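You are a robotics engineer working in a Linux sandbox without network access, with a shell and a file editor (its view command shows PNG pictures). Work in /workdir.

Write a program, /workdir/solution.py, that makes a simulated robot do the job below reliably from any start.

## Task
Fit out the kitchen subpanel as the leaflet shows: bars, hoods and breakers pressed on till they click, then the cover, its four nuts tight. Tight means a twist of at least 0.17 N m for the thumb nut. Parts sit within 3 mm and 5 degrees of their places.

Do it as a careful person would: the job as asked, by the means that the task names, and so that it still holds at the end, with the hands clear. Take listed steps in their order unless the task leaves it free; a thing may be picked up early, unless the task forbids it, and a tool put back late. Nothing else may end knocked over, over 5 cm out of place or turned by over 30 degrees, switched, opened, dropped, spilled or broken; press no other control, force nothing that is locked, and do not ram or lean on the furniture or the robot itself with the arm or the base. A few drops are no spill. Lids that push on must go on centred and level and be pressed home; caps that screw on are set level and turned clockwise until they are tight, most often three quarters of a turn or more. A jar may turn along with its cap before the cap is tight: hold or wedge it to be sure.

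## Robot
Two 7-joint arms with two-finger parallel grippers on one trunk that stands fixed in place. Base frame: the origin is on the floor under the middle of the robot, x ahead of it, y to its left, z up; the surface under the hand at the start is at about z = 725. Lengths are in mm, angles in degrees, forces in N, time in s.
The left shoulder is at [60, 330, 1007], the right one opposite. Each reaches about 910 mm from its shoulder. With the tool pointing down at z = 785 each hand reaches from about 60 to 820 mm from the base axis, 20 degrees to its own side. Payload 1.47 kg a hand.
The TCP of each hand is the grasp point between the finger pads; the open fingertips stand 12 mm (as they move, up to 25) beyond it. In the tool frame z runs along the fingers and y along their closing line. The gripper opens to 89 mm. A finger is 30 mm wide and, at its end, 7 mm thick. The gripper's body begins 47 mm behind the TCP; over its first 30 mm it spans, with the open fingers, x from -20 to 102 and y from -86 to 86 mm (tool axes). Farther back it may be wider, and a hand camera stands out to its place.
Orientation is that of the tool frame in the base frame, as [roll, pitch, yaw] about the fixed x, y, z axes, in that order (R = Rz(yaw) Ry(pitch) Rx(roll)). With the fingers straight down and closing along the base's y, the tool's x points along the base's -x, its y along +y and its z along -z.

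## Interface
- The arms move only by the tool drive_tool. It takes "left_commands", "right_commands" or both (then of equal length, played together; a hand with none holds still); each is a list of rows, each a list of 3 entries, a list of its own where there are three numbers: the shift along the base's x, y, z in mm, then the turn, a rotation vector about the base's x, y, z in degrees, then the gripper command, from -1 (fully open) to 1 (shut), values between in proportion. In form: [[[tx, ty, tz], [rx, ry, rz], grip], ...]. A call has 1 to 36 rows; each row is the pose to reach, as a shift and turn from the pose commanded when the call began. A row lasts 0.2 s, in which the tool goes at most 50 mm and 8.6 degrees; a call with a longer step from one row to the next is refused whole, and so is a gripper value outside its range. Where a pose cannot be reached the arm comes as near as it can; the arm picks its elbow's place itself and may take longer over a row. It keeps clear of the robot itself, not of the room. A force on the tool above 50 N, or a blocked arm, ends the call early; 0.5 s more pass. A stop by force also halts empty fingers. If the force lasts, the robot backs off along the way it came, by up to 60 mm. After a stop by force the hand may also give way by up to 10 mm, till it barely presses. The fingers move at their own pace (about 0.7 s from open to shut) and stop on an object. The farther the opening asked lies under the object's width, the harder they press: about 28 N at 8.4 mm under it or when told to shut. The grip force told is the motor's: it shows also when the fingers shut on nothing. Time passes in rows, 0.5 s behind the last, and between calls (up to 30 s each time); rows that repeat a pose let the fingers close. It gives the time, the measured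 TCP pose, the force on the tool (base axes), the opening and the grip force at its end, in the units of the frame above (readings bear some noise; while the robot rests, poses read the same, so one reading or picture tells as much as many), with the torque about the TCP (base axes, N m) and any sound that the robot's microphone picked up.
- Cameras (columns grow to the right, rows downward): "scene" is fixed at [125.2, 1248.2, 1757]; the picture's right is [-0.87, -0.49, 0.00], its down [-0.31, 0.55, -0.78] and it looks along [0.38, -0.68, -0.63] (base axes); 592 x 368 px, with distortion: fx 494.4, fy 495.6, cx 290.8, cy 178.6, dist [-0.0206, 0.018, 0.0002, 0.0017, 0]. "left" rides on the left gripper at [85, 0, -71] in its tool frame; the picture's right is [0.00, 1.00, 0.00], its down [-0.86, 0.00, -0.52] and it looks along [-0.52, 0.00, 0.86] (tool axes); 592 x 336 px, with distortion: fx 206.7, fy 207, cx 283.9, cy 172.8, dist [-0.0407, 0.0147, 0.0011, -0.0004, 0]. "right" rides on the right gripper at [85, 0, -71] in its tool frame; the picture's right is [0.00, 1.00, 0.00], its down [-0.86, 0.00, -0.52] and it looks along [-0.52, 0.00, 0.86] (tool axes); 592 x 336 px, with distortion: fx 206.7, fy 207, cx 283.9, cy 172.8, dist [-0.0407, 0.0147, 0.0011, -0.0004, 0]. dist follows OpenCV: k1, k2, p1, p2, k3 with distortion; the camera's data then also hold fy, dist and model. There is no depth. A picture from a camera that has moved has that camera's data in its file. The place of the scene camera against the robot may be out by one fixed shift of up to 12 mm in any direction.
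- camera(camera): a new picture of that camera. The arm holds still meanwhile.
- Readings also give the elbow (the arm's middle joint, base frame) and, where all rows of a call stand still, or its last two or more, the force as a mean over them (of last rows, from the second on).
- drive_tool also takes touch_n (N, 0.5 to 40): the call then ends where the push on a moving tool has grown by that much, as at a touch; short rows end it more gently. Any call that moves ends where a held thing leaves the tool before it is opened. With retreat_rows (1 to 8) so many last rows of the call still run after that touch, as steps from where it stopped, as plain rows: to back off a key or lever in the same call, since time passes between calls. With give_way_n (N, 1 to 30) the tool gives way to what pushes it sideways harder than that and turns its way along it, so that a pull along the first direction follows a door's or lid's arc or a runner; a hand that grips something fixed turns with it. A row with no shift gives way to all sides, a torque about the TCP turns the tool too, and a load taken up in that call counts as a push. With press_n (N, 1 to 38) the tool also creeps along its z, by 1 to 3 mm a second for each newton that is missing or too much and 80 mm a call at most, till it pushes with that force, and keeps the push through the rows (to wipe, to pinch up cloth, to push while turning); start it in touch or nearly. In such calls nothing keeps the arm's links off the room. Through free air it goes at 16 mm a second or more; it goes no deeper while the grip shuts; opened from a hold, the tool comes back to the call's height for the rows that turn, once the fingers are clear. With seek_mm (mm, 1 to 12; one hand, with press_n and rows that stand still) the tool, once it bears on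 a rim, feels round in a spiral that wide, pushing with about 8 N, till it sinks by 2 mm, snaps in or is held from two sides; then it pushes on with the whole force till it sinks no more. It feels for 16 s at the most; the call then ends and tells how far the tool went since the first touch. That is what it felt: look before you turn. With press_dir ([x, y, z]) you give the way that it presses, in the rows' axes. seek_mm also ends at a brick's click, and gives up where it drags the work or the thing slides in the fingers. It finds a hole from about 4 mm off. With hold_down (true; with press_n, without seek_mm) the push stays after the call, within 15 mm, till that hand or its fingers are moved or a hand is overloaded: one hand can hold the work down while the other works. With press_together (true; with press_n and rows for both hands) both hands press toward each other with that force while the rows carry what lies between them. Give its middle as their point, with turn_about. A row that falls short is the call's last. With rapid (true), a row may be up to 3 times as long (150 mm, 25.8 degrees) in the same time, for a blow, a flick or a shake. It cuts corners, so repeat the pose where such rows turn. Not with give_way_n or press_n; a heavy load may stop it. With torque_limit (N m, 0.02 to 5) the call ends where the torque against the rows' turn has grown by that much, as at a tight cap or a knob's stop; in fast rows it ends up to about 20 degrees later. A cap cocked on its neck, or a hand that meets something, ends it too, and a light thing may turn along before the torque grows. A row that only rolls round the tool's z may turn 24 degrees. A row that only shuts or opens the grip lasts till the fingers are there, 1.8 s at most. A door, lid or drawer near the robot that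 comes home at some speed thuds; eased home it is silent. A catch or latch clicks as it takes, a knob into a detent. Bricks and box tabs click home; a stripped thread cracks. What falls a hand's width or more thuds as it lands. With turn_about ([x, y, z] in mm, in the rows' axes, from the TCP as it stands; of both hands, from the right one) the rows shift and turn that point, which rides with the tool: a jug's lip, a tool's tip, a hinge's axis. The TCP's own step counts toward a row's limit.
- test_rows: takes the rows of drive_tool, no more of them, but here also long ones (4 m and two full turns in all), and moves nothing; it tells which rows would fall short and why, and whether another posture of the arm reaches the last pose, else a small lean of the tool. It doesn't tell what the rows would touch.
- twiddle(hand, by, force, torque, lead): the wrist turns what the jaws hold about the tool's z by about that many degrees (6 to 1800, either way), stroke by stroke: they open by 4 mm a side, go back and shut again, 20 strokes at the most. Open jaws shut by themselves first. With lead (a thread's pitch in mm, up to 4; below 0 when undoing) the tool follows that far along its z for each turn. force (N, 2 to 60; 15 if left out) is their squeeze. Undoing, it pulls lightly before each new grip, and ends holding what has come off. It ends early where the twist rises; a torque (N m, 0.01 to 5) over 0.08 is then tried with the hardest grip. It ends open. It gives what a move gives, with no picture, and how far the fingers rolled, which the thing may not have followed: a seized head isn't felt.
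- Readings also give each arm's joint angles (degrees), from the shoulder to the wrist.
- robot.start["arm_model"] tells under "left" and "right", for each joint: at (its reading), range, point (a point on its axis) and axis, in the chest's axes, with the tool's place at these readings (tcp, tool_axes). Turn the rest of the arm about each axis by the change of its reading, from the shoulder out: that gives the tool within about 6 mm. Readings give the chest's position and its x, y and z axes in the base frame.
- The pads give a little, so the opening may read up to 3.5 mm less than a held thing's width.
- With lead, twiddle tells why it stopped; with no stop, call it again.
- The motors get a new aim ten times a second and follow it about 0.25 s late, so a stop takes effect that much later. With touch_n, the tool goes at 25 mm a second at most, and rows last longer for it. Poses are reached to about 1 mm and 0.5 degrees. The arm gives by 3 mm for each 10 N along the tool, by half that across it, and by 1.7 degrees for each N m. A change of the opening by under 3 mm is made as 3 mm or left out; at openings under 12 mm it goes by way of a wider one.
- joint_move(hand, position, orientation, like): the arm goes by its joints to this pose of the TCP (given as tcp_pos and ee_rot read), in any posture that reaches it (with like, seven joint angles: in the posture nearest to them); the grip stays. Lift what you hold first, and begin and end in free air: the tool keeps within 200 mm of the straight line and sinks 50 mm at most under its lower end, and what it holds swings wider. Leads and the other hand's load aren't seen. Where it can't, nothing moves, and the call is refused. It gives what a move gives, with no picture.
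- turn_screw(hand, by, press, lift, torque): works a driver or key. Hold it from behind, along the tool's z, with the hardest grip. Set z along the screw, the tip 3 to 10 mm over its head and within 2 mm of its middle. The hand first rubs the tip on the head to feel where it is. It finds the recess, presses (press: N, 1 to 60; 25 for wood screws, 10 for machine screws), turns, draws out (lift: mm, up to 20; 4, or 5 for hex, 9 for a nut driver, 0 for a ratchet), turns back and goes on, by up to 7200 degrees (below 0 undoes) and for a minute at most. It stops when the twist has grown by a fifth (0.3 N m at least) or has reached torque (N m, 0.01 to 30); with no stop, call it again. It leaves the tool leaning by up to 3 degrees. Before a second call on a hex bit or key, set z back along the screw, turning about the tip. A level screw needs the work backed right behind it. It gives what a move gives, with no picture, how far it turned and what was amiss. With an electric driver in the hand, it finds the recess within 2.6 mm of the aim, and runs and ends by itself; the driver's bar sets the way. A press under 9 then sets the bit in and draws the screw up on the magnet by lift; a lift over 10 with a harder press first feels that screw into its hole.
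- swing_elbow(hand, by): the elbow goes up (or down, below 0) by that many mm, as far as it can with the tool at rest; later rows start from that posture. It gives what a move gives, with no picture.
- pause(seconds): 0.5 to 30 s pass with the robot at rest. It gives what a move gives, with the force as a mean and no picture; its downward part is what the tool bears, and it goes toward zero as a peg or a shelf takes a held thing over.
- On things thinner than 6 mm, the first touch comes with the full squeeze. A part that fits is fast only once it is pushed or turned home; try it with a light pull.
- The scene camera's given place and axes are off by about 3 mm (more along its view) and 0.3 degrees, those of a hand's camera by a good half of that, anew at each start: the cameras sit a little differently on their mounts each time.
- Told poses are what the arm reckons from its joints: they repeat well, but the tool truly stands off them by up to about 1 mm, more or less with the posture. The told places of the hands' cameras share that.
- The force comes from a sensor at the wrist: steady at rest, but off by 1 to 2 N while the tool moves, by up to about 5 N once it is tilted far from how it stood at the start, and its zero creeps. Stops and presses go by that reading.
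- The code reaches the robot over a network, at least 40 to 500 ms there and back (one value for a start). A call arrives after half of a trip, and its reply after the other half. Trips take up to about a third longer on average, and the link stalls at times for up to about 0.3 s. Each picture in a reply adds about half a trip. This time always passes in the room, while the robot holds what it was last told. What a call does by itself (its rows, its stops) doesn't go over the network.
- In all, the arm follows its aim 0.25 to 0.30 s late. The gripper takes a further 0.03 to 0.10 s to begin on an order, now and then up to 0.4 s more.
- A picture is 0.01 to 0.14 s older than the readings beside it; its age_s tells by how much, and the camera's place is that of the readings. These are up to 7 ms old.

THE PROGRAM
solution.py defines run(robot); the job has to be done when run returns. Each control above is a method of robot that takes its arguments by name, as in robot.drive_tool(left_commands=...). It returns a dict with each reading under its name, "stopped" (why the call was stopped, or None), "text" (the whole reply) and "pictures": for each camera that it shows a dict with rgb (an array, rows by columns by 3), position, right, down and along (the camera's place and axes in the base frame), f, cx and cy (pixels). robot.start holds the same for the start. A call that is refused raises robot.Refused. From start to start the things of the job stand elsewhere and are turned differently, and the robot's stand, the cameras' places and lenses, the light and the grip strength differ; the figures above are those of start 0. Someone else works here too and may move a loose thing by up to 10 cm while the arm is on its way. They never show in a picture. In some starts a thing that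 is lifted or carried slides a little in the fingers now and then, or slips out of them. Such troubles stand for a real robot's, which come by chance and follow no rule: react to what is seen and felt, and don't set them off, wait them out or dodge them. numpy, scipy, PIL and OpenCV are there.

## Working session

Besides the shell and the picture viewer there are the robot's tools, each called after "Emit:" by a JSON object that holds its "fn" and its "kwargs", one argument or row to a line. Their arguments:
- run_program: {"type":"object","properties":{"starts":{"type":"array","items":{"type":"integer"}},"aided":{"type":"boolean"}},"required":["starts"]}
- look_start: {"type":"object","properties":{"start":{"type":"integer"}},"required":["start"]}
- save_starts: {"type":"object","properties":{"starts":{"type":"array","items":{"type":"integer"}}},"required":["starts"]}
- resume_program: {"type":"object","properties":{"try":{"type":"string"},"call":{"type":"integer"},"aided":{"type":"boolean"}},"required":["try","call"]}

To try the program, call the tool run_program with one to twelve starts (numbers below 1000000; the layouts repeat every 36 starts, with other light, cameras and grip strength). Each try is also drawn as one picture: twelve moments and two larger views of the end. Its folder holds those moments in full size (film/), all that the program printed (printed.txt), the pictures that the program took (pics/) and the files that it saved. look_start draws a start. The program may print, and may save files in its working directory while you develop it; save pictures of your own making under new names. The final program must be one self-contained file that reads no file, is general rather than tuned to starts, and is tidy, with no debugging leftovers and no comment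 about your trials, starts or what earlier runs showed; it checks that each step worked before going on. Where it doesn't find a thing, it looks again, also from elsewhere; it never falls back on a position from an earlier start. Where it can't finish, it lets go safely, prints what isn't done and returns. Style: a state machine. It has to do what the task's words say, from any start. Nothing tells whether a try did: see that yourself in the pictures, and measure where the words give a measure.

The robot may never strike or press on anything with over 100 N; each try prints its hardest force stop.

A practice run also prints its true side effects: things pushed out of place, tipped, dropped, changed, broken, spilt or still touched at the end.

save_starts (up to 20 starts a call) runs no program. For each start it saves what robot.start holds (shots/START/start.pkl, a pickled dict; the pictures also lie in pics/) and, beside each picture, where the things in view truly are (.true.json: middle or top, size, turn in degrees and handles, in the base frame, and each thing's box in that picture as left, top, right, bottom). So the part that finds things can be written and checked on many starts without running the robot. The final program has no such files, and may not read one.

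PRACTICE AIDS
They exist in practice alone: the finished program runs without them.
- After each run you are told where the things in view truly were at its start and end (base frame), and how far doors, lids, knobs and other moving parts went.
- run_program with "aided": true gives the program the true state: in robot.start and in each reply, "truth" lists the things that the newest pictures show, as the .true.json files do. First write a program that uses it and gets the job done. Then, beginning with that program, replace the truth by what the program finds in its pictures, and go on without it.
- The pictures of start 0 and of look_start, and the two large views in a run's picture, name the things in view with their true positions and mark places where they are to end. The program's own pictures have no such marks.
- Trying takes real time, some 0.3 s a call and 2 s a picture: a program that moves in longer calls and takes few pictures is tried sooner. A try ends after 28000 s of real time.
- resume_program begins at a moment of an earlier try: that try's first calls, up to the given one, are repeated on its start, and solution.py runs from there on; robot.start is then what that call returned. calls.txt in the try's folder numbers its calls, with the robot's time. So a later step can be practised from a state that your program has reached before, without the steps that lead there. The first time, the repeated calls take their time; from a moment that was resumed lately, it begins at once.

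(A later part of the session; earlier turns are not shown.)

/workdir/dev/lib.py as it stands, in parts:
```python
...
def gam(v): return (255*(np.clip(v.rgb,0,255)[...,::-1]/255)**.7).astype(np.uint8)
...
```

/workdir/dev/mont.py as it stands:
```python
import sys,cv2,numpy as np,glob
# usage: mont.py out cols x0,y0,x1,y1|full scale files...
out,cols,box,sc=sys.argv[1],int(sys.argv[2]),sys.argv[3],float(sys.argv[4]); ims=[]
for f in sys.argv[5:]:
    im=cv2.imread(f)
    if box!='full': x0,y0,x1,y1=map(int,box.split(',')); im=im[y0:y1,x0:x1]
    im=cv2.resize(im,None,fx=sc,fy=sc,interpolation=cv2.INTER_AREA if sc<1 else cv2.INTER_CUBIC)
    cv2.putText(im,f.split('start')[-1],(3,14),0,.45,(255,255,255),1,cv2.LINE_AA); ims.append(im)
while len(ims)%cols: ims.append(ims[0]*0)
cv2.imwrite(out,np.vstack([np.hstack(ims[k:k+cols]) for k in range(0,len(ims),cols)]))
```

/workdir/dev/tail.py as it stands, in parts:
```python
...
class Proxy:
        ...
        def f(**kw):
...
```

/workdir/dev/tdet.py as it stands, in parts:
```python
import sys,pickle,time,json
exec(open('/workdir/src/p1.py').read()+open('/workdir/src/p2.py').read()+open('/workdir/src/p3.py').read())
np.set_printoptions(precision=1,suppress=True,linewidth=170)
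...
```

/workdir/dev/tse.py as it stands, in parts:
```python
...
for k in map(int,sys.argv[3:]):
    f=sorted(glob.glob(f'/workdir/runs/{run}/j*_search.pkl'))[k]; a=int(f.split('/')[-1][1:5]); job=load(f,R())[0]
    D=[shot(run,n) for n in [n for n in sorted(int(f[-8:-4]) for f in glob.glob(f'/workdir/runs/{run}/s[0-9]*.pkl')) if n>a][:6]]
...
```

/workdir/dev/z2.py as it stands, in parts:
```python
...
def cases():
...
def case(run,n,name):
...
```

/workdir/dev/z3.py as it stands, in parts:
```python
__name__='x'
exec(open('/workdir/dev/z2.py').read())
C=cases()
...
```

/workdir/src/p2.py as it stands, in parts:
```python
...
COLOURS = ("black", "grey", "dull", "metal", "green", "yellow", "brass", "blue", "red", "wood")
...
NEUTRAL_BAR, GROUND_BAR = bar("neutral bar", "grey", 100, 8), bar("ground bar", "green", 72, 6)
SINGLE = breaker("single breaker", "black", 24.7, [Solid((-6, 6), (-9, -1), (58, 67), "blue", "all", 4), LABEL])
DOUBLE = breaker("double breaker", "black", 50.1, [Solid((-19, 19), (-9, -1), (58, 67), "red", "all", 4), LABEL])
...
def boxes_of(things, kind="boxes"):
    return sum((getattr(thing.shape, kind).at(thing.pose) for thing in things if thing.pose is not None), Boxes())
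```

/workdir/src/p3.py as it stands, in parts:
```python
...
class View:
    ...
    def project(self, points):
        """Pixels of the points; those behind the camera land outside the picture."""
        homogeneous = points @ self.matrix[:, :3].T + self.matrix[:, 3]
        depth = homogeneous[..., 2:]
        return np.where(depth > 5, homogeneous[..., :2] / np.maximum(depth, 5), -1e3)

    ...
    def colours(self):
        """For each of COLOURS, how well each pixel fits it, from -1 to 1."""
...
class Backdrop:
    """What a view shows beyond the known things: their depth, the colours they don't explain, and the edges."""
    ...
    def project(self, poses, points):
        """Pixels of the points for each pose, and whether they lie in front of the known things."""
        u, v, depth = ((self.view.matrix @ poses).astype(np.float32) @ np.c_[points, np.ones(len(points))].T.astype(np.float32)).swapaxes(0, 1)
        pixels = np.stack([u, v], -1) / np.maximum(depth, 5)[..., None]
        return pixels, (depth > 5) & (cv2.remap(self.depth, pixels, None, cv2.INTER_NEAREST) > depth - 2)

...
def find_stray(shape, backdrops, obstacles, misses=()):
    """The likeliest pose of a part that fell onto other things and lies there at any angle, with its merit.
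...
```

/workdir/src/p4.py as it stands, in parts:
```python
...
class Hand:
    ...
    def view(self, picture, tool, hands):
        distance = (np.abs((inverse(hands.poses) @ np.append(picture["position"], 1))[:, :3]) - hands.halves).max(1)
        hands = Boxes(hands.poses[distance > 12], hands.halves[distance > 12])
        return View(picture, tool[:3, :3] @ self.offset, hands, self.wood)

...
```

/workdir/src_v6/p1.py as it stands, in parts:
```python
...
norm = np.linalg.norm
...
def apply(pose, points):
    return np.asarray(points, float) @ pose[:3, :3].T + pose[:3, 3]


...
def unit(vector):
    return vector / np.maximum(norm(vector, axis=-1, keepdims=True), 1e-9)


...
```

```bash
cd /workdir && python3 dev/mont.py /tmp/m.png 2 full 0.7 runs/030_start48/f0459_single.jpg runs/030_start48/f0717_single.jpg runs/030_start64/f0392_single.jpg runs/030_start64/f0602_single.jpg
```

```text
(no output)
```

View /tmp/m.png

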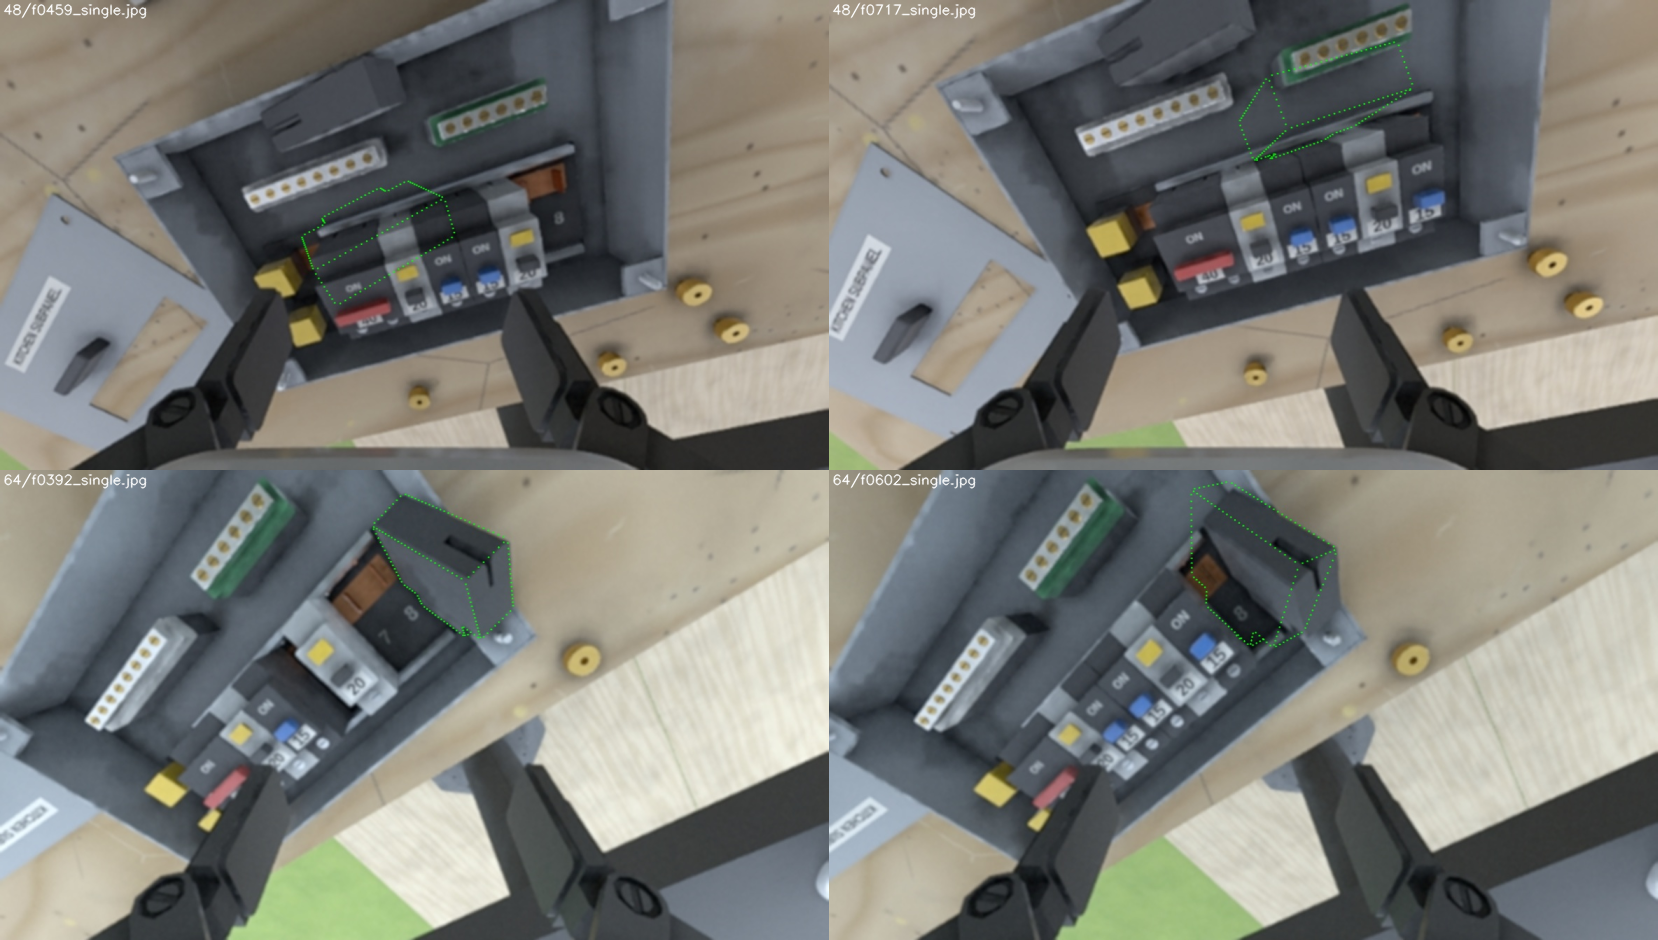

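```bash
cd /workdir && sed -n '/^class Backdrop/,$p' src/p3.py; cat dev/z2.py; awk '/^(40[5-9]|41[0-6]) /' runs/030_start64/log.txt | cut -c1-250
```

```text
class Backdrop:
    """What a view shows beyond the known things: their depth, the colours they don't explain, and the edges."""

    def __init__(self, view, things):
        self.view = view
        self.rays = grid(*map(np.arange, view.size[::-1]), [1])[:, [1, 0, 2]].reshape(*view.size[::-1], 3)
        self.rays = self.rays @ inverse(view.matrix[:, :3]).T
        self.depth = ((view.eye[2] - BENCH) / np.maximum(-self.rays[..., 2], 0.05)).astype(np.float32)
        tint = np.full(self.depth.shape, COLOURS.index("wood"))
        boxes = boxes_of(things)
        for pose, half, corners, colour in zip(boxes.poses, boxes.halves, boxes.corners(),
                                               [colour for thing in things for colour in thing.shape.tints]):
            pixels = np.clip(view.project(corners), 0, view.size).astype(int)
            window = tuple(slice(low, high + 1) for low, high in zip(pixels.min(0), pixels.max(0)))[::-1]
            start, rays = (view.eye - pose[:3, 3]) @ pose[:3, :3], self.rays[window] @ pose[:3, :3] + 1e-9
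            enter, leave = (-start - half * np.sign(rays)) / rays, (-start + half * np.sign(rays)) / rays
            hit = (enter.max(2) < leave.min(2)) & (enter.max(2) < self.depth[window])
            self.depth[window][hit], tint[window][hit] = enter.max(2)[hit], colour
        self.depth *= view.free_of(Boxes())
        expected = [cv2.dilate((tint == k).astype(np.float32), np.ones((7, 7))) for k in range(len(COLOURS))]
        explained = ramp((expected * (view.colours + 1)).max(0), 0.4, 1.2)
        xx, xy, yy, gain = np.moveaxis(view.slopes, -1, 0)
        strength = ramp(np.sqrt(xx + yy) * gain, 1.5, 6)
        self.colours = np.minimum(view.colours, np.maximum(view.colours, 0) * (1 - explained)).astype(np.float32)
        self.colours[COLOURS.index("black")] -= ramp(np.sqrt(xx + yy) * gain, 5, 10) / 2
        edges = np.stack([xx - yy, xy], -1) * (strength / (xx + yy + 1e-3))[..., None]
        self.edges = {blur: cv2.GaussianBlur(edges.astype(np.float32), (0, 0), blur) for blur in (3, 1.5, 0.5)}

    def project(self, poses, points):
        """Pixels of the points for each pose, and whether they lie in front of the known things."""
        u, v, depth = ((self.view.matrix @ poses).astype(np.float32) @ np.c_[points, np.ones(len(points))].T.astype(np.float32)).swapaxes(0, 1)
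        pixels = np.stack([u, v], -1) / np.maximum(depth, 5)[..., None]
        return pixels, (depth > 5) & (cv2.remap(self.depth, pixels, None, cv2.INTER_NEAREST) > depth - 2)

    def merit(self, shape, poses, blur):
        """How much of the shape's colours and edges the view bears out in each pose."""
        points, normals, colours, areas = shape.skin
        eyes = np.einsum("nji,nj->ni", poses[:, :3, :3], self.view.eye - poses[:, :3, 3])
        sides = ((eyes - shape.middle) @ Shape.DIRECTIONS.T).argmax(1)
        weights = np.maximum(unit(eyes - shape.middle) @ normals.T, 0) * areas[sides]
        pixels, seen = self.project(poses, points)
        pixels[..., 1] += colours * self.view.size[1]
        fits = (sample(self.colours.reshape(-1, self.view.size[0]), pixels) * seen * weights).sum(1) / weights.sum(1)
        points, directions = (part[::2] for part in shape.edges)
        pixels, seen = self.project(poses, points)
        x, y = np.moveaxis(self.project(poses, points + directions)[0] - pixels, -1, 0)
        found, shown = sample(self.edges[blur], pixels), shape.edges_seen[sides, ::2]
        met = (found[..., 0] * (y * y - x * x) - found[..., 1] * 2 * x * y) / (x * x + y * y + 0.05)
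        return fits + 2 * (met * seen * shown).sum(1) / shown.sum(1)


def stray_spots(backdrops, colour, size, girth):
    """Points over the bench at which several views show a patch of the colour that no known thing explains."""
    points, maps = [], [backdrop.colours[COLOURS.index(colour)] for backdrop in backdrops]
    for backdrop, fits in zip(backdrops, maps):
        _, _, stats, centres = cv2.connectedComponentsWithStats(((fits > 0.3) & (backdrop.depth > 0)).astype(np.uint8))
        for u, v in centres[1:][stats[1:, cv2.CC_STAT_AREA] > 8].round().astype(int):
            ray, eye = backdrop.rays[v, u], backdrop.view.eye
            points.append(eye + np.outer((eye[2] - BENCH - np.arange(4, 130, 2)) / max(-ray[2], 0.3), ray))
    points = np.reshape(points, (-1, 3))
    points = points[((points[:, :2] > WORK_AREA[0]) & (points[:, :2] < WORK_AREA[1])).all(1)]
    votes = np.zeros(len(points))
    for backdrop, fits in zip(backdrops, maps) if len(points) else ():
        pixels, seen = backdrop.project(shift(points[:30000]), [0 * Z])
        near = ramp(norm(points - backdrop.view.eye, axis=1), 400, 200)
        votes += near * (sample(cv2.GaussianBlur(np.maximum(fits, -0.3), (0, 0), girth / 2), pixels) * seen)[:, 0]
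    spots = []
    while len(spots) < 6 and votes.max(initial=0) > 0.25:
        spots.append(points[votes.argmax()])
        votes[norm(points - spots[-1], axis=1) < max(2 * size, 25)] = 0
    return spots


def find_stray(shape, backdrops, obstacles, misses=()):
    """The likeliest pose of a part that fell onto other things and lies there at any angle, with its merit.

    A pose counts for less if nothing bears it, or if the fingers have tried that place in vain (misses).
    """
    random, best = np.random.default_rng(0), (0, None)
    points, _, colours, _ = shape.skin
    colours = np.where(colours == COLOURS.index("metal"), COLOURS.index("grey"), colours)

    def height(poses):
        return poses[..., 2, :] @ [*shape.middle, 1] - BENCH

    def overlap(poses, slack):
        """A cost for lying inside other things. It is low for a hood, which is hollow."""
        return ramp(shape.boxes.gap(poses, obstacles, 1), -slack, -15) * (0.25 if shape is HOOD else 1)

    for colour in set(colours.astype(int)) - {COLOURS.index("black")}:
        patch = points[colours == colour]
        size = norm(patch.std(0))
        for spot in stray_spots(backdrops, COLOURS[colour], size, np.median(patch.std(0))):
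            near = [backdrop for backdrop in backdrops if backdrop.project(shift([spot]), [0 * Z])[1].all()]
            near = sorted(near, key=lambda backdrop: norm(backdrop.view.eye - spot))[:5]

            def merits(poses, blur):
                flat = poses.reshape(-1, 4, 4)
                merit = sum(backdrop.merit(shape, flat, blur) for backdrop in near) / (len(near) + 1)
                merit -= ramp(shape.bounds.lowest(flat), BENCH, BENCH - 20)
                if blur < 1:
                    merit -= overlap(flat, 0) + height(flat) / 60
                return merit.reshape(poses.shape[:-2])

            turns = Rotation.random(4000, random).as_rotvec(degrees=True) * (0.06 if shape is COVER else 1)
            poses = frame(turns, spot + random.normal(0, size / 4, (4000, 3))) @ spin(random.uniform(0, 360, 4000))
            poses = poses @ shift(-patch.mean(0))
            poses = poses[np.argsort(-merits(poses, 3))]
            stages = [(60, 3, 20), (20, 3, 10)] * (shape is COVER) + [(100, 3, 5), (40, 1.5, 2.5), (10, 0.5, 1.5), (3, 0.5, 0.8)]
            for count, blur, reach in stages:
                poses = poses[:count]
                for _ in range(5):
                    moves = random.normal(0, reach, (len(poses), 1200 // len(poses), 6)) * np.repeat([0.6, 40 / shape.radius], 3)
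                    moves[:, 0] = 0
                    tries = poses[:, None] @ frame(moves[..., 3:], shape.middle + moves[..., :3]) @ shift(-shape.middle)
                    merit = merits(tries, blur)
                    poses, merit = tries[np.arange(len(poses)), merit.argmax(1)], merit.max(1)
                merit -= overlap(poses, 3) / 2
                poses, merit = poses[np.argsort(-merit)], merit.max()
            sunk = raised(poses[0], -12)
            merit += height(poses[0]) / 60 - ramp(min(shape.boxes.gap(sunk, obstacles)[0], shape.bounds.lowest(sunk) - BENCH), -3, 3)
            merit -= 0.2 * sum(norm(apply(poses[0], shape.middle) - miss) < 25 for miss in misses)
            best = max(best, (merit, poses[0]), key=lambda entry: entry[0])
    return best


class OpenFingers:
    """The outline of the open fingers in the tool frame, which shows where a hand's camera truly sits."""

    LINES = np.array([[(15, 46.3, 10.15), (15, 50.3, 10.15)], [(10, 44.4, 10.15), (-10, 44.4, 10.15)],
                      [(-14.27, 44.4, 4.5), (-14.27, 44.4, -21.5)], [(15, 52.05, 8.5), (15, 52.05, -0.5)],
                      [(15, 52.56, -5.5), (15, 53.11, -20.5)]])
    LINES = np.concatenate([LINES, LINES * (1, -1, 1)])
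    WAYS = LINES[:, 1] - LINES[:, 0]
    edges = np.linspace(LINES[:, 0], LINES[:, 1], 8).reshape(-1, 3), np.tile(WAYS / norm(WAYS, axis=1)[:, None], (8, 1))
    middle, cores = np.zeros(3), Boxes()

    @classmethod
    def camera_offset(cls, picture, tool):
        tries = grid(steps(5, 1), steps(4, 1), steps(5, 1), [0], [0], [0])
        view = View(picture, np.zeros(3), Boxes())
        pose, _ = align(cls, tool, [view], Boxes(), (3, 3, 3, 0.01, 0.01, 0.01), tool[:3, :3], tries)
        return (inverse(pose) @ tool)[:3, 3]


# python3 dev/z2.py name [case numbers]: stray finder on recorded searches
exec(open('/workdir/dev/lib.py').read())
import re
def cases():
    out=[]
    for f in sorted(glob.glob('/workdir/runs/019_*/stray*.pkl')): out.append((f.split('/')[-2],int(f[-8:-4]),None))
    for f in sorted(glob.glob('/workdir/runs/0[2-9]*/log.txt')):
        run=f.split('/')[-2]; last=None; seen=[]
        if run=='020_start14': continue
        for l in open(f):
            m=re.match(r'== (\d+) search',l)
            if m: last=int(m.group(1))
            m=re.match(r'   stray (.*) merit (\S+) \[(.*?)\]',l)
            if m and last:
                c=np.array(m.group(3).split(),float); name=m.group(1)
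                if sum(n==name for n in seen)<(1 if run.startswith('020') else 2): out.append((run,last,name))
                seen.append(name); last=None
    return out
def case(run,n,name):
    fs=[int(f[-8:-4]) for f in sorted(glob.glob(f'/workdir/runs/{run}/s0*.pkl'))]
    if name is None:
        d=load(f'/workdir/runs/{run}/stray{n:04d}.pkl',R()); job=d['job']; shape=d['strays'][-1]; ks=[k for k in fs if k<=n][-6:]
    else:
        job=state(run,n) if len(glob.glob(f'/workdir/runs/{run}/j{n:04d}_*.pkl'))==1 else load(f'/workdir/runs/{run}/j{n:04d}_search.pkl',R())[0]
        shape=[s for st in STEPS for s,_ in st if s.name==name][0]; ks=[k for k in fs if k>n][:6]
    s=job.panel.shape; job.panel.shape=Shape('enclosure','black',ENCLOSURE.solids+s.solids[len(ENCLOSURE.solids):],12)
    D=[shot(run,k) for k in ks]
    T={(t['name'],tuple(t['centre'])):t for x in D for t in x['truth'] or []}
    th=[t for t in T.values() if t['name']==TRUE.get(shape.name,shape.name) and (np.abs(apply(inverse(job.panel.pose),t['centre'])[:2])<(170,115)).all()]
    if run=='027_start119': th=[dict(centre=np.array([613,256,752.]),tilt=0)]
    return job,shape,[x['view'] for x in D],th
if __name__=='__main__':
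    C=cases(); sel=[int(a) for a in sys.argv[2:]] or range(len(C)); ims=[]
    for i in sel:
        if i>=len(C): continue
        run,n,name=C[i]; job,shape,V,th=case(run,n,name); t0=time.time()
        known=[t for t in job.things if t.pose is not None]
        B=[Backdrop(v,known) for v in V]
        merit,pose=find_stray(shape,B,boxes_of(known))
        if pose is None: print(i,run,n,shape.name,'NONE'); continue
        c=apply(pose,shape.middle); t=min(th,key=lambda t:norm(c-t['centre'])) if th else None
        print(i,run[1:3]+run[9:],n,shape.name[:8],f'm {merit:.2f} {time.time()-t0:.0f}s',c-t['centre'] if t else c,f'tilt {np.degrees(np.arccos(pose[2,2])):.0f}',t and t['tilt'],f'gap {shape.boxes.gap(pose,boxes_of(known))[0]:.1f}',flush=True)
        v=min(V,key=lambda v:norm(v.project(c)-(296,130))); im=overlay(v,shape,pose,boxes_of(known,'cores'))
        im=cv2.getRectSubPix(im,(280,280),tuple(map(float,v.project(c)*2))); cv2.putText(im,str(i),(4,20),0,.7,(0,0,255),2); ims.append(im)
    ims+=[np.zeros((280,280,3),np.uint8)]*(-len(ims)%6)
    cv2.imwrite(f'/workdir/v/{sys.argv[1]}.jpg',np.vstack([np.hstack(ims[k:k+6]) for k in range(0,len(ims),6)]))
406 t820 r drive14  [ 400.6 -500.9  939.4] F [ 0.3 -0.5 -1.1] T [0.08, 0.04, 0.01] o 88.3 q [-6, -15, -19, 137, -5, 58, -22] 
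408 t827 r drive12  [ 553.9 -106.7  894. ] F [ 0.2 -0.4 -0.7] T [0.09, 0.0, 0.02] o 44.3 q [17, 9, 7, 122, -7, 33, 15] 
409 t831 r drive15 {'touch_n': 4.0} [ 571.9 -103.1  826.5] F [ 0.2 -0.7 -0.6] T [0.13, 0.01, 0.05] o 44.3 q [18, 20, 5, 121, -10, 24, 17] 
410 t832 r drive1  [570.2 -97.6 827.3] F [-1.4  5.5 -0.7] T [0.38, 0.14, -0.09] o 24.8 q [18, 20, 6, 121, -9, 23, 17] 
411 t834 r drive15 {'touch_n': 9} [570.3 -97.8 832.4] F [ 0.  -0.4 -2.1] T [0.09, -0.02, 0.03] o 24.8 q [18, 19, 6, 121, -9, 24, 17] stopped in row 4 (right hand): the force on the tool changed by as much as was asked; the commanded pose now lies on 
412 t835 r drive15 {'touch_n': 9} [569.8 -97.7 833.2] F [-0.1 -0.1 -2.3] T [0.06, -0.03, 0.01] o 24.8 q [18, 19, 6, 121, -9, 24, 16] stopped in row 3 (right hand): the force on the tool changed by as much as was asked; the commanded pose now lies on 
413 t836 r drive2 {'touch_n': 4.0} [570.7 -97.6 827.4] F [ 0.1  0.4 -2. ] T [0.15, 0.03, 0.02] o 24.8 q [18, 20, 6, 121, -9, 23, 17] 
414 t837 r drive1  [570.8 -97.6 827.2] F [ 0.2 -0.5 -0.7] T [0.08, -0.02, 0.03] o 31.6 q [18, 20, 6, 121, -9, 23, 17] 
415 t838 r drive4  [ 551.5 -104.   894.6] F [-0.1 -0.9 -1. ] T [0.16, -0.05, 0.04] o 31.6 q [17, 9, 8, 123, -5, 32, 14] 
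416 t840 l joint0  [399.7 579.9 940.2] F [-0.2  0.5 -0.4] T [-0.07, -0.03, -0.02] o 88.7 q [-37, -7, 1, 129, 0, 57, -36] 
```

```bash
cd /workdir && sed -n '/^class View/,/^class OpenFingers\|^class Matcher/p' src/p3.py; sed -n '/^def align/,/^def detect/p' src/p3.py; sed -n '/    def joined/,/^def breaker/p' src/p2.py
```

```text
class View:
    """One picture, freed of distortion. `wood` is the bench's warmth of colour in this camera, if known."""

    def __init__(self, picture, offset, hands, wood=None):
        lens = np.array([[picture["f"], 0, picture["cx"]], [0, picture["fy"], picture["cy"]], [0, 0, 1]])
        axes = Rotation.from_matrix(np.array([picture["right"], picture["down"], picture["along"]]).T).as_matrix()
        self.size = picture["rgb"].shape[1::-1]
        maps = cv2.initUndistortRectifyMap(lens, np.array(picture["dist"]), None, lens, self.size, cv2.CV_32FC1)
        rgb = cv2.remap(picture["rgb"].astype(np.float32), *maps, cv2.INTER_CUBIC, borderMode=cv2.BORDER_REPLICATE)
        self.rgb = cv2.GaussianBlur(np.maximum(rgb, 0), (0, 0), 0.7)
        self.eye = np.array(picture["position"]) + offset
        self.matrix = lens @ np.c_[axes.T, -axes.T @ self.eye]
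        self.hands, self.wood = hands, wood

    def project(self, points):
        """Pixels of the points; those behind the camera land outside the picture."""
        homogeneous = points @ self.matrix[:, :3].T + self.matrix[:, 3]
        depth = homogeneous[..., 2:]
        return np.where(depth > 5, homogeneous[..., :2] / np.maximum(depth, 5), -1e3)

    def shows(self, points, border=6):
        pixels = self.project(points)
        return ((pixels > border) & (pixels < np.subtract(self.size, border))).all(-1)

    def free_of(self, boxes):
        """A mask of the pixels that neither these boxes nor the hands cover."""
        mask = np.ones(self.size[::-1], np.float32)
        for corners in (boxes.grown(1) + self.hands).corners():
            points = np.linspace(corners[:, None], corners[None], 5).reshape(-1, 3)
            points = points[points @ self.matrix[2, :3] + self.matrix[2, 3] > 20]
            if len(points) > 2:
                cv2.fillConvexPoly(mask, cv2.convexHull(self.project(points).round().astype(np.int32)), 0)
        return mask

    @cached_property
    def bench(self):
        """The colour of the bench, which sets the white balance and the exposure."""
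        points = grid(np.arange(430, 950, 6), np.arange(-380, 720, 6), [BENCH])
        rgb = sample(self.rgb, self.project(points[self.shows(points)])[None, :30000])[0] + 5
        warmth = np.log(rgb[:, 0] / rgb[:, 2])
        wood = np.percentile(warmth, 80) if self.wood is None else self.wood
        return np.median(rgb[np.argsort(np.abs(warmth - wood))[:max(50, (np.abs(warmth - wood) < 0.12).sum())]], 0) - 5

    @cached_property
    def colours(self):
        """For each of COLOURS, how well each pixel fits it, from -1 to 1."""
        red, light, blue = np.log(self.rgb / self.bench + 0.04).transpose(2, 0, 1)
        red, blue = red - light, blue - light
        cool, tinted = blue - red, ramp(red, -0.3, -0.45)
        dull = ramp(cool, 0.12, 0.32) * (1 - tinted)
        gold = ramp(blue, -0.12, -0.28) * ramp(red, -0.22, -0.1) * ramp(red, 0.45, 0.3)
        vivid = ramp(blue - 0.3 * light, -0.45, -0.7)
        fits = dict(black=ramp(light, -0.3, -0.55) * ramp(cool, 0.0, 0.2) * (1 - tinted),
                    grey=dull * ramp(light, -0.8, -0.45), dull=dull, metal=np.maximum(dull, ramp(light, 0.05, 0.25)),
                    green=ramp(red, -0.14, -0.3) * ramp(blue + 0.3 * red, 0.2, 0.05) * ramp(blue - red / 2, -0.12, 0.0),
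                    yellow=gold * (0.55 + 0.45 * vivid), brass=gold * (1 - 0.45 * vivid),
                    blue=ramp(cool, 0.55, 0.8) * ramp(blue, 0.3, 0.45), red=ramp(red, 0.1, 0.35) * ramp(light, -0.1, -0.35),
                    wood=ramp(np.abs(cool + 0.02), 0.25, 0.15) * ramp(red, -0.2, -0.12))
        return 2 * np.stack([fits[colour] for colour in COLOURS]).astype(np.float32) - 1

    @cached_property
    def slopes(self):
        """The structure tensor of the picture, and a gain that evens out dark and light."""
        dx, dy = (cv2.Sobel(self.rgb, cv2.CV_32F, *order) / 8 for order in ((1, 0), (0, 1)))
        gain = 7 / np.sqrt(cv2.GaussianBlur(self.rgb.mean(2), (0, 0), 2) + 12)
        return np.stack([(dx * dx).sum(2), 2 * (dx * dy).sum(2), (dy * dy).sum(2), gain], -1)

    def contrast(self, pixels, normals):
        """Strength of the picture's edges across the normals at pixels[..., n, :], and the gain there."""
        xx, xy, yy, gain = np.moveaxis(sample(self.slopes, pixels), -1, 0)
        x, y = normals.T.astype(np.float32)
        return np.sqrt(np.maximum(xx * x * x + xy * x * y + yy * y * y, 0)), gain


def varied(pose, pivot, axes, moves):
    """The pose after each of the moves: a shift along the axes and a turn about them through the pivot."""
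    return frame(moves[..., 3:] @ axes.T, pivot + moves[..., :3] @ axes.T) @ shift(-pivot) @ pose


def level_moves(reach, step, angles):
    return grid(steps(reach, step), steps(reach, step), [0], [0], [0], angles)


class Matcher:
def align(model, pose, views, blockers, spread, axes=np.eye(3), tries=None):
    """Lays a model's edges on those in the views; gives the pose and the share of edges that were met.

    spread: how far the pose may be off, along and about the axes; tries: moves to compare first.
    """
    pivot, move, start, share = apply(pose, model.middle), np.zeros(6), pose, 0.0

    def visible(pose):
        points, directions = model.edges
        points, directions = apply(pose, points), directions @ pose[:3, :3].T
        for view in views:
            along = view.project(points + directions) - view.project(points)
            index = np.flatnonzero(view.shows(points) & (norm(along, axis=1) > 0.25))
            index = index[~(blockers + view.hands + model.cores.at(pose)).hide(view.eye, points[index])]
            if len(index):
                yield view, index, along[index, ::-1] * (1, -1) / norm(along[index], axis=1)[:, None]

    if tries is not None:
        poses, merit = varied(pose, pivot, axes, tries), np.zeros(len(tries))
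        for view, index, normals in visible(pose):
            points = model.edges[0][index] @ poses[:, :3, :3].swapaxes(1, 2) + poses[:, None, :3, 3]
            contrast = np.multiply(*view.contrast(view.project(points), normals))
            merit += (contrast / (contrast + 5)).sum(1)
        best = (merit * (1 - 0.02 * norm(tries / spread, axis=1))).argmax()
        move, start = tries[best], poses[best]
    for reach in (3, 2, 1.5, 1.5):
        rows, offsets = [], np.arange(-reach - 0.5, reach + 0.6, 0.5)
        for view, index, normals in visible(start):
            points = apply(start, model.edges[0][index])
            pixels = view.project(points)
            along = normals[:, ::-1] * (1, -1)
            across = pixels + offsets[:, None, None] * normals
            profile, gain = np.mean([view.contrast(across + k * along, normals) for k in (-1, 0, 1)], 0)
            profile *= gain.mean(0)
            before, middle, after = profile[:-2], profile[1:-1], profile[2:]
            merit = ((middle >= before) & (middle > after)) * np.sqrt(middle) * np.exp(-(offsets[1:-1, None] / reach) ** 2)
            peak = merit.argmax(0), np.arange(len(index))
            bend = np.minimum(before[peak] - 2 * middle[peak] + after[peak], -1e-6)
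            error = offsets[1:-1][peak[0]] + np.clip((before[peak] - after[peak]) / bend, -1, 1) / 4
            pull = np.stack([((view.project(points + axis / 10) - pixels) * normals).sum(1) * 10 for axis in np.eye(3)], 1)
            jacobian = np.c_[pull @ axes, np.radians(np.cross(points - apply(start, model.middle), pull) @ axes)]
            rows.append(np.c_[jacobian, error, ramp(middle[peak], 1.5, 8) * (merit[peak] > 0)])
        if not rows:
            return pose, 0.0
        rows, change, prior = np.concatenate(rows), np.zeros(6), 1 / np.square(spread)
        jacobian, error, trust = rows[:, :6], rows[:, 6], rows[:, 7]
        for _ in range(4):
            weights = trust / (1 + ((jacobian @ change - error) / (reach / 4)) ** 2) / 1.5
            change = np.linalg.solve(jacobian.T @ (jacobian * weights[:, None]) + np.diag(prior),
                                     jacobian.T @ (weights * error) - prior * move)
        move = move + change
        start = varied(pose, pivot, axes, move)
        share = np.mean((np.abs(jacobian @ change - error) < 0.7) * ramp(trust, 0, 0.3))
    return start, share


def detect(missing, known, views):
    def joined(self, part, at):
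        """This shape with a part fitted at a place."""
        solids = [replace(solid, x=at[0] + solid.span[0], y=at[1] + solid.span[1], z=at[2] + solid.span[2])
                  for solid in part.solids]
        return Shape(self.name, part.colour if part.large else self.colour, self.solids + solids, self.step)

    @cached_property
    def grasps(self):
        """The ways to hold it, from all sides of each pinch."""
        grasps = []
        for pinch in self.pinches:
            width, across = np.ptp(pinch.span), np.eye(3)[pinch.axis]
            first = from_axes(np.cross(across, np.roll(across, 1)), np.roll(across, 1), (0, 0, 0))
            turns = frame(np.multiply.outer(np.arange(0, 360, 15), across)) @ first
            poses = np.array([shift(aim + across * (np.mean(pinch.span) - across @ aim)) @ backed(turns @ spin(flip), back)
                              for aim in pinch.aims for flip in (0, 180)
                              for back in fingertip(width) - np.array([-4, 0, 4, 7])]).reshape(-1, 4, 4)
            pads = [grid(steps(14, 2), [side * (width / 2 - 1.5)], fingertip(width) - np.arange(1.5, 32, 2))
                    for side in (1, -1)]
            for pose in poses[gripper(width + 3, width + 14).gap(poses, self.boxes) > 1.2]:
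                touching = [pad[self.holds(apply(pose, pad))] for pad in pads]
                area = 4 * min(map(len, touching))
                if area >= 48:
                    lever = norm((apply(inverse(pose), self.middle) - touching[0].mean(0))[[0, 2]])
                    cost = 250 / area + lever / 25 + abs(touching[0][:, 0].mean()) / 10
                    grasps.append(Grasp(pose, width, cost, tilt_of(pose) < pinch.lean + 0.5))
        return grasps

    @cached_property
    def skin(self):
        """Samples of the surface: points, normals, colours, and their area as seen from each direction."""
        rows = []
        for solid in filter(lambda solid: solid.colour, self.solids):
            span = solid.span
            size = np.ptp(span, axis=1)
            step = min(self.step, np.sort(size)[1] / 2) if solid.weight > 1 else self.step
            tail = solid.weight, COLOURS.index(solid.colour)
            for axis, side in itertools.product(range(3), (0, 1)):
                if (solid.flat and (axis, side) != (2, 1)) or (solid.round and axis < 2):
                    continue
                points = grid(*[span[k, side:side + 1] if k == axis else cells(*span[k], step) for k in range(3)])
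                normal, area = np.eye(3)[axis] * (2 * side - 1), size.prod() / size[axis] / len(points)
                rows += [(*point, *normal, area, *tail) for point in points[solid.holds(points - 0.01 * normal)]]
            if solid.round and not solid.flat:
                wall = grid(cells(0, 2 * np.pi, 2 * step / size[0]), cells(*span[2], step))
                for angle, z in wall:
                    normal = np.array([np.cos(angle), np.sin(angle), 0])
                    point = span.mean(1) * (X + Y) + normal * size[0] / 2 + z * Z
                    rows.append((*point, *normal, np.pi * size[0] * size[2] / len(wall), *tail))
        rows = np.array(rows, np.float32)
        rows = rows[~self.holds(rows[:, :3] + 0.05 * rows[:, 3:6])]
        points, normals = rows[:, :3], rows[:, 3:6]
        visible = np.array([~self.cores.hide(1e4 * direction, points) | (normals @ direction < 0.15)
                            for direction in self.DIRECTIONS])
        return points, normals, rows[:, 8], visible * rows[:, 6] * rows[:, 7]

    @cached_property
    def edges(self):
        """Samples of the edges: points and directions."""
        points, directions, step = [], [], self.step / 2
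        for solid in filter(lambda solid: solid.edges != "none", self.solids):
            span = solid.span
            if solid.round:
                radius = np.ptp(solid.x) / 2
                angle = cells(0, 2 * np.pi, min(0.5, step / radius))
                out = np.stack([np.cos(angle), np.sin(angle), 0 * angle], 1)
                for z in span[2] if solid.edges == "all" else span[2, 1:]:
                    points.append(span.mean(1) * (X + Y) + radius * out + z * Z)
                    directions.append(np.cross(Z, out))
                continue
            for axis, ends in itertools.product(range(3), itertools.product((0, 1), (0, 1))):
                across = [k for k in range(3) if k != axis]
                top = axis < 2 and ends[1]
                wanted = top or solid.edges == "all" or (solid.edges == "upper" and axis == 2)
                if not wanted or (solid.flat and not top) or np.ptp(span[axis]) < 4:
                    continue
                line = np.tile(cells(span[axis, 0] + 0.7, span[axis, 1] - 0.7, step)[:, None], 3)
                line[:, across] = span[across, ends]
                probes = Boxes.CORNERS[::2, :2] @ np.eye(3)[across] * 0.3
                line = line[solid.flat | (sum(self.holds(line + probe) for probe in probes) % 2 == 1)]
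                points.append(line)
                directions.append(np.tile(np.eye(3)[axis], (len(line), 1)))
        return np.concatenate(points), np.concatenate(directions)

    @cached_property
    def edges_seen(self):
        """Which samples of the edges show from each direction."""
        return np.array([~self.cores.hide(1e4 * direction, self.edges[0]) for direction in self.DIRECTIONS])


def breaker(name, colour, width, controls):
```

```bash
cd /workdir && cat > dev/z6.py <<'EOF'
exec(open('/workdir/dev/z2.py').read().split("if __name__")[0])
for i,c in enumerate(cases()): print(i,c[0][1:3]+c[0][9:],c[1],(c[2] or '')[:6],end=' | ')
print()
_ss=stray_spots
for run,n in (('030_start48',447),('030_start48',705),('030_start64',590)):
    n=min((int(f.split('/j')[-1][:4]) for f in glob.glob(f'/workdir/runs/{run}/j*_search.pkl')),key=lambda k:abs(k-n))
    job,shape,V,th=case(run,n,'single breaker'); known=[t for t in job.things if t.pose is not None]
    t=max(th,key=lambda t:t['tilt']); B=[Backdrop(v,known) for v in V]
    print(run,n,t['centre'],t['tilt'],[np.round(s) for s in _ss(B,'black',25,12)])
    src=open('/workdir/src/p3.py').read(); src=src[src.index('def find_stray'):src.index('class OpenFingers')].replace('set(colours.astype(int)) - {COLOURS.index("black")}','[0]'); exec(src)
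    for off in (0,15,30):
        stray_spots=lambda *a:[np.array(t['centre'])+off*unit(np.array([-1,1,.5]))]
        t0=time.time(); m,p=find_stray(shape,B,boxes_of(known)); print(off,round(m,2),apply(p,shape.middle)-t['centre'],np.degrees(np.arccos(p[2,2])).round(),round(time.time()-t0,1))
EOF
export OMP_NUM_THREADS=1 OPENBLAS_NUM_THREADS=1; python3 dev/z6.py; sed -n '/^def enclosure\|^ENCLOSURE/,/^COVER/p' src/p2.py | head -40
```

```text
0 191 199  | 1 191 278  | 2 1911 46  | 3 1911 67  | 4 1911 88  | 5 1921 125  | 6 1921 147  | 7 1921 215  | 8 1922 93  | 9 1922 138  | 10 194 57  | 11 194 114  | 12 194 135  | 13 196 91  | 14 196 112  | 15 196 145  | 16 198 92  | 17 198 113  | 18 198 147  | 19 199 124  | 20 199 146  | 21 199 179  | 22 2012 121 neutra | 23 2015 109 hood | 24 2015 640 nut | 25 2017 89 double | 26 2017 298 single | 27 21102 771 nut | 28 21102 1026 nut | 29 21103 415 single | 30 21106 234 ground | 31 21106 293 ground | 32 25117 586 single | 33 27119 76 neutra | 34 27119 137 neutra | 35 280 89 neutra | 36 280 152 neutra | 37 280 289 ground | 38 280 410 hood | 39 281 135 double | 40 281 267 ground | 41 281 411 single | 42 2811 77 hood | 43 2811 272 hood | 44 2811 466 ground | 45 2816 90 neutra | 46 2816 218 ground | 47 2816 280 ground | 48 2816 409 hood | 49 282 191 cover | 50 282 286 cover | 51 283 112 hood | 52 283 266 hood | 53 283 485 ground | 54 284 100 neutra | 55 284 267 ground | 56 284 384 hood | 57 284 445 hood | 58 285 90 double | 59 285 435 ground | 60 285 564 single | 61 286 150 cover | 62 286 204 cover | 63 286 258 nut | 64 287 77 hood | 65 287 136 hood | 66 287 645 ground | 67 288 90 neutra | 68 288 222 ground | 69 288 342 hood | 70 289 90 double | 71 289 221 ground | 72 289 365 single | 73 2949 321 ground | 74 2949 420 ground | 75 2950 555 single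 | 76 2950 760 nut | 77 2951 212 double | 78 2951 437 single | 79 2951 684 cover | 80 2951 747 nut | 81 2951 861 nut | 82 2952 583 single | 83 2952 1030 nut | 84 2953 512 single | 85 2953 647 cover | 86 2953 830 nut | 87 2954 344 single | 88 2954 466 single | 89 2954 946 nut | 90 2956 268 ground | 91 2957 299 ground | 92 2957 981 cover | 93 2957 1119 nut | 94 3048 447 single | 95 3048 693 single | 96 3052 595 single | 97 3052 778 cover | 98 3052 896 nut | 99 3053 750 single | 100 3053 882 cover | 101 3053 1057 nut | 102 3056 267 ground | 103 3056 661 nut | 104 3057 299 ground | 105 3057 730 cover | 106 3057 866 nut | 107 3060 247 double | 108 3060 765 nut | 109 3064 380 single | 110 3064 456 single | 111 3065 386 single | 112 3065 665 cover | 113 3065 783 nut | 
030_start48 447 [750.0, 140.0, 760.0] 159 [array([387., -12., 833.]), array([481., 100., 853.]), array([550., 174., 853.]), array([424.,  20., 853.]), array([483., 177., 853.]), array([408.,  24., 763.])]
0 0.48 [-1.1  7.   8.7] 162.0 2.2
15 0.55 [-0.8  5.9  5.8] 168.0 2.2
30 0.52 [1.7 7.3 6.1] 169.0 2.0
030_start48 693 [750.0, 140.0, 760.0] 159 [array([480.,  99., 853.]), array([428., -64., 853.]), array([551., 172., 853.]), array([457.,  22., 833.]), array([415.,  24., 769.]), array([485., 177., 853.])]
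0 0.49 [ 0.3 -2.4  1.8] 178.0 2.0
15 0.52 [-0.5 -0.3  1.7] 176.0 2.0
30 0.39 [-2.1 22.3  2.5] 174.0 2.0
030_start64 590 [583.0, -96.0, 775.0] 134 [array([411., -24., 853.]), array([ 581., -113.,  811.]), array([ 402., -103.,  845.]), array([394., 171., 853.]), array([604., -77., 841.]), array([461., -36., 853.])]
0 0.71 [0.5 0.2 1.7] 134.0 1.8
15 0.64 [0.7 0.5 1.9] 134.0 2.4
30 0.23 [-21.6  26.2   0.6] 139.0 2.4
def enclosure():
    solids = [Solid((-157.3, 157.3), (-102.3, 102.3), (0, 3), "black", "none"),
              Solid((-130, 128), (-80, 10), (3, 15.5), "black", "none"),
              Solid((-100, 125), (-23, -3), (15.5, 17), "red", "none", 3)]
    for side in (1, -1):
        solids += [Solid((-160, 160), (side * 102.3, side * 105), (0, 65), "dull", "upper"),
                   Solid((side * 157.3, side * 160), (-102.3, 102.3), (0, 65), "dull", "upper")]
    for x, y in STUDS:
        a, b = np.sign([x, y])
        solids += [Solid((a * 130, a * 157.3), (b * 74.5, b * 102.3), (62, 65), "grey", "top"), peg(x, y, 3, (65, 77.5))]
    for x, y in LUGS:
        solids += [Solid(about(x, 11), about(y, 11), (3, 35.5), "black", "none"),
                   Solid(about(x, 8), about(y, 8), (35.5, 50.5), "grey", "top")]
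    for x, half, pins in POSTS:
        solids += [Solid(about(x, half), about(53, 9), (3, 34), "black", "top"),
                   peg(x - pins, 53, 3, (34, 43)), peg(x + pins, 53, 3, (34, 43))]
    solids += [Solid((-77.9, 125.3), about(y, 2.4), (3, 26), "dull", "top") for y in (7.7, -77.7)]
    solids += [Solid(about(slot(k), 0.8), about(-12.5, 8), (17, 31), "red", "top") for k in range(1, 9)]
    return Shape("enclosure", "black", solids, 12)


def cover():
    solids = [Solid((-160, 160), y, (0, 2), "grey", "top") for y in ((-105, -58.5), (-11.4, 105))]
    solids += [Solid(x, (-58.5, -11.4), (0, 2), "grey", "top") for x in ((-160, -79.6), (126.8, 160))]
    solids += [Solid((-35, 35), (4.1, 18.1), (2, 28), "black", "none", 2), Solid((-75, 75), (60, 80), (2, 2.2))]
    solids += [peg(x, y, 3.6, (2, 2.1)) for x, y in STUDS]
    pinches = [Pinch(1, (4.1, 18.1), [(0, 0, 10)], 15), Pinch(0, (-35, 35), [(0, 11.1, 10)], 15)]
    return Shape("cover", "grey", solids, 12, pinches=pinches)


def slot(number):
    return -65.0 + 25.4 * (number - 1)


STUDS = [(-143, -88), (143, 88), (143, -88), (-143, 88)]
LUGS = [(-116, -11), (-116, -59)]
POSTS = [(-55, 50, 35), (65, 36, 22)]
LABEL = Solid((-9, 9), (-20, -11), (58, 58.2), "grey", "top", 2)
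ENCLOSURE, COVER = enclosure(), cover()
LEAFLET = Shape("leaflet", "grey", [Solid((-211, 211), (0, 3), (0, 302), "grey"),
```

```bash
cd /workdir && cat > dev/z6.py <<'EOF'
exec(open('/workdir/dev/z2.py').read().split("if __name__")[0])
src=open('/workdir/src/p3.py').read(); src=src[src.index('class Backdrop'):src.index('def stray_spots')]
src=src.replace('        boxes = boxes_of(things)\n','        boxes = boxes_of(things); face=np.zeros(self.depth.shape,np.float32); nb=0\n')
src=src.replace("colour\n        self.depth *=","colour\n            nb+=3; face[window][hit]=nb+enter.argmax(2)[hit]\n        self.outline=cv2.morphologyEx(face,cv2.MORPH_GRADIENT,np.ones((5,5)))>0\n        self.depth *=")
src=src.replace("        self.colours = np.min","        self.strength=strength; self.tint=tint\n        self.colours = np.min")
exec(src)
C=cases(); ims=[]
for i in (94,110):
    job,shape,V,th=case(*C[i]); known=[t for t in job.things if t.pose is not None]
    t=max(th,key=lambda t:t['tilt']); B=[Backdrop(v,known) for v in V]
    B=sorted(B,key=lambda b:norm(b.view.project(np.array(t['centre']))-(296,130)))[:2]
    for b in B:
        nov=b.strength*~b.outline*(b.depth>0)
        im=np.dstack([nov*255,nov*255,np.maximum(nov*255,b.outline*90)]).astype(np.uint8)
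        k=b.colours[0]; ims.append(np.hstack([gam(b.view),im,cv2.cvtColor(((np.clip(k,-1,1)+1)*127).astype(np.uint8),cv2.COLOR_GRAY2BGR)]))
cv2.imwrite('/tmp/m.png',np.vstack(ims))
EOF
export OMP_NUM_THREADS=1 OPENBLAS_NUM_THREADS=1; python3 dev/z6.py
```

```text
(no output)
```

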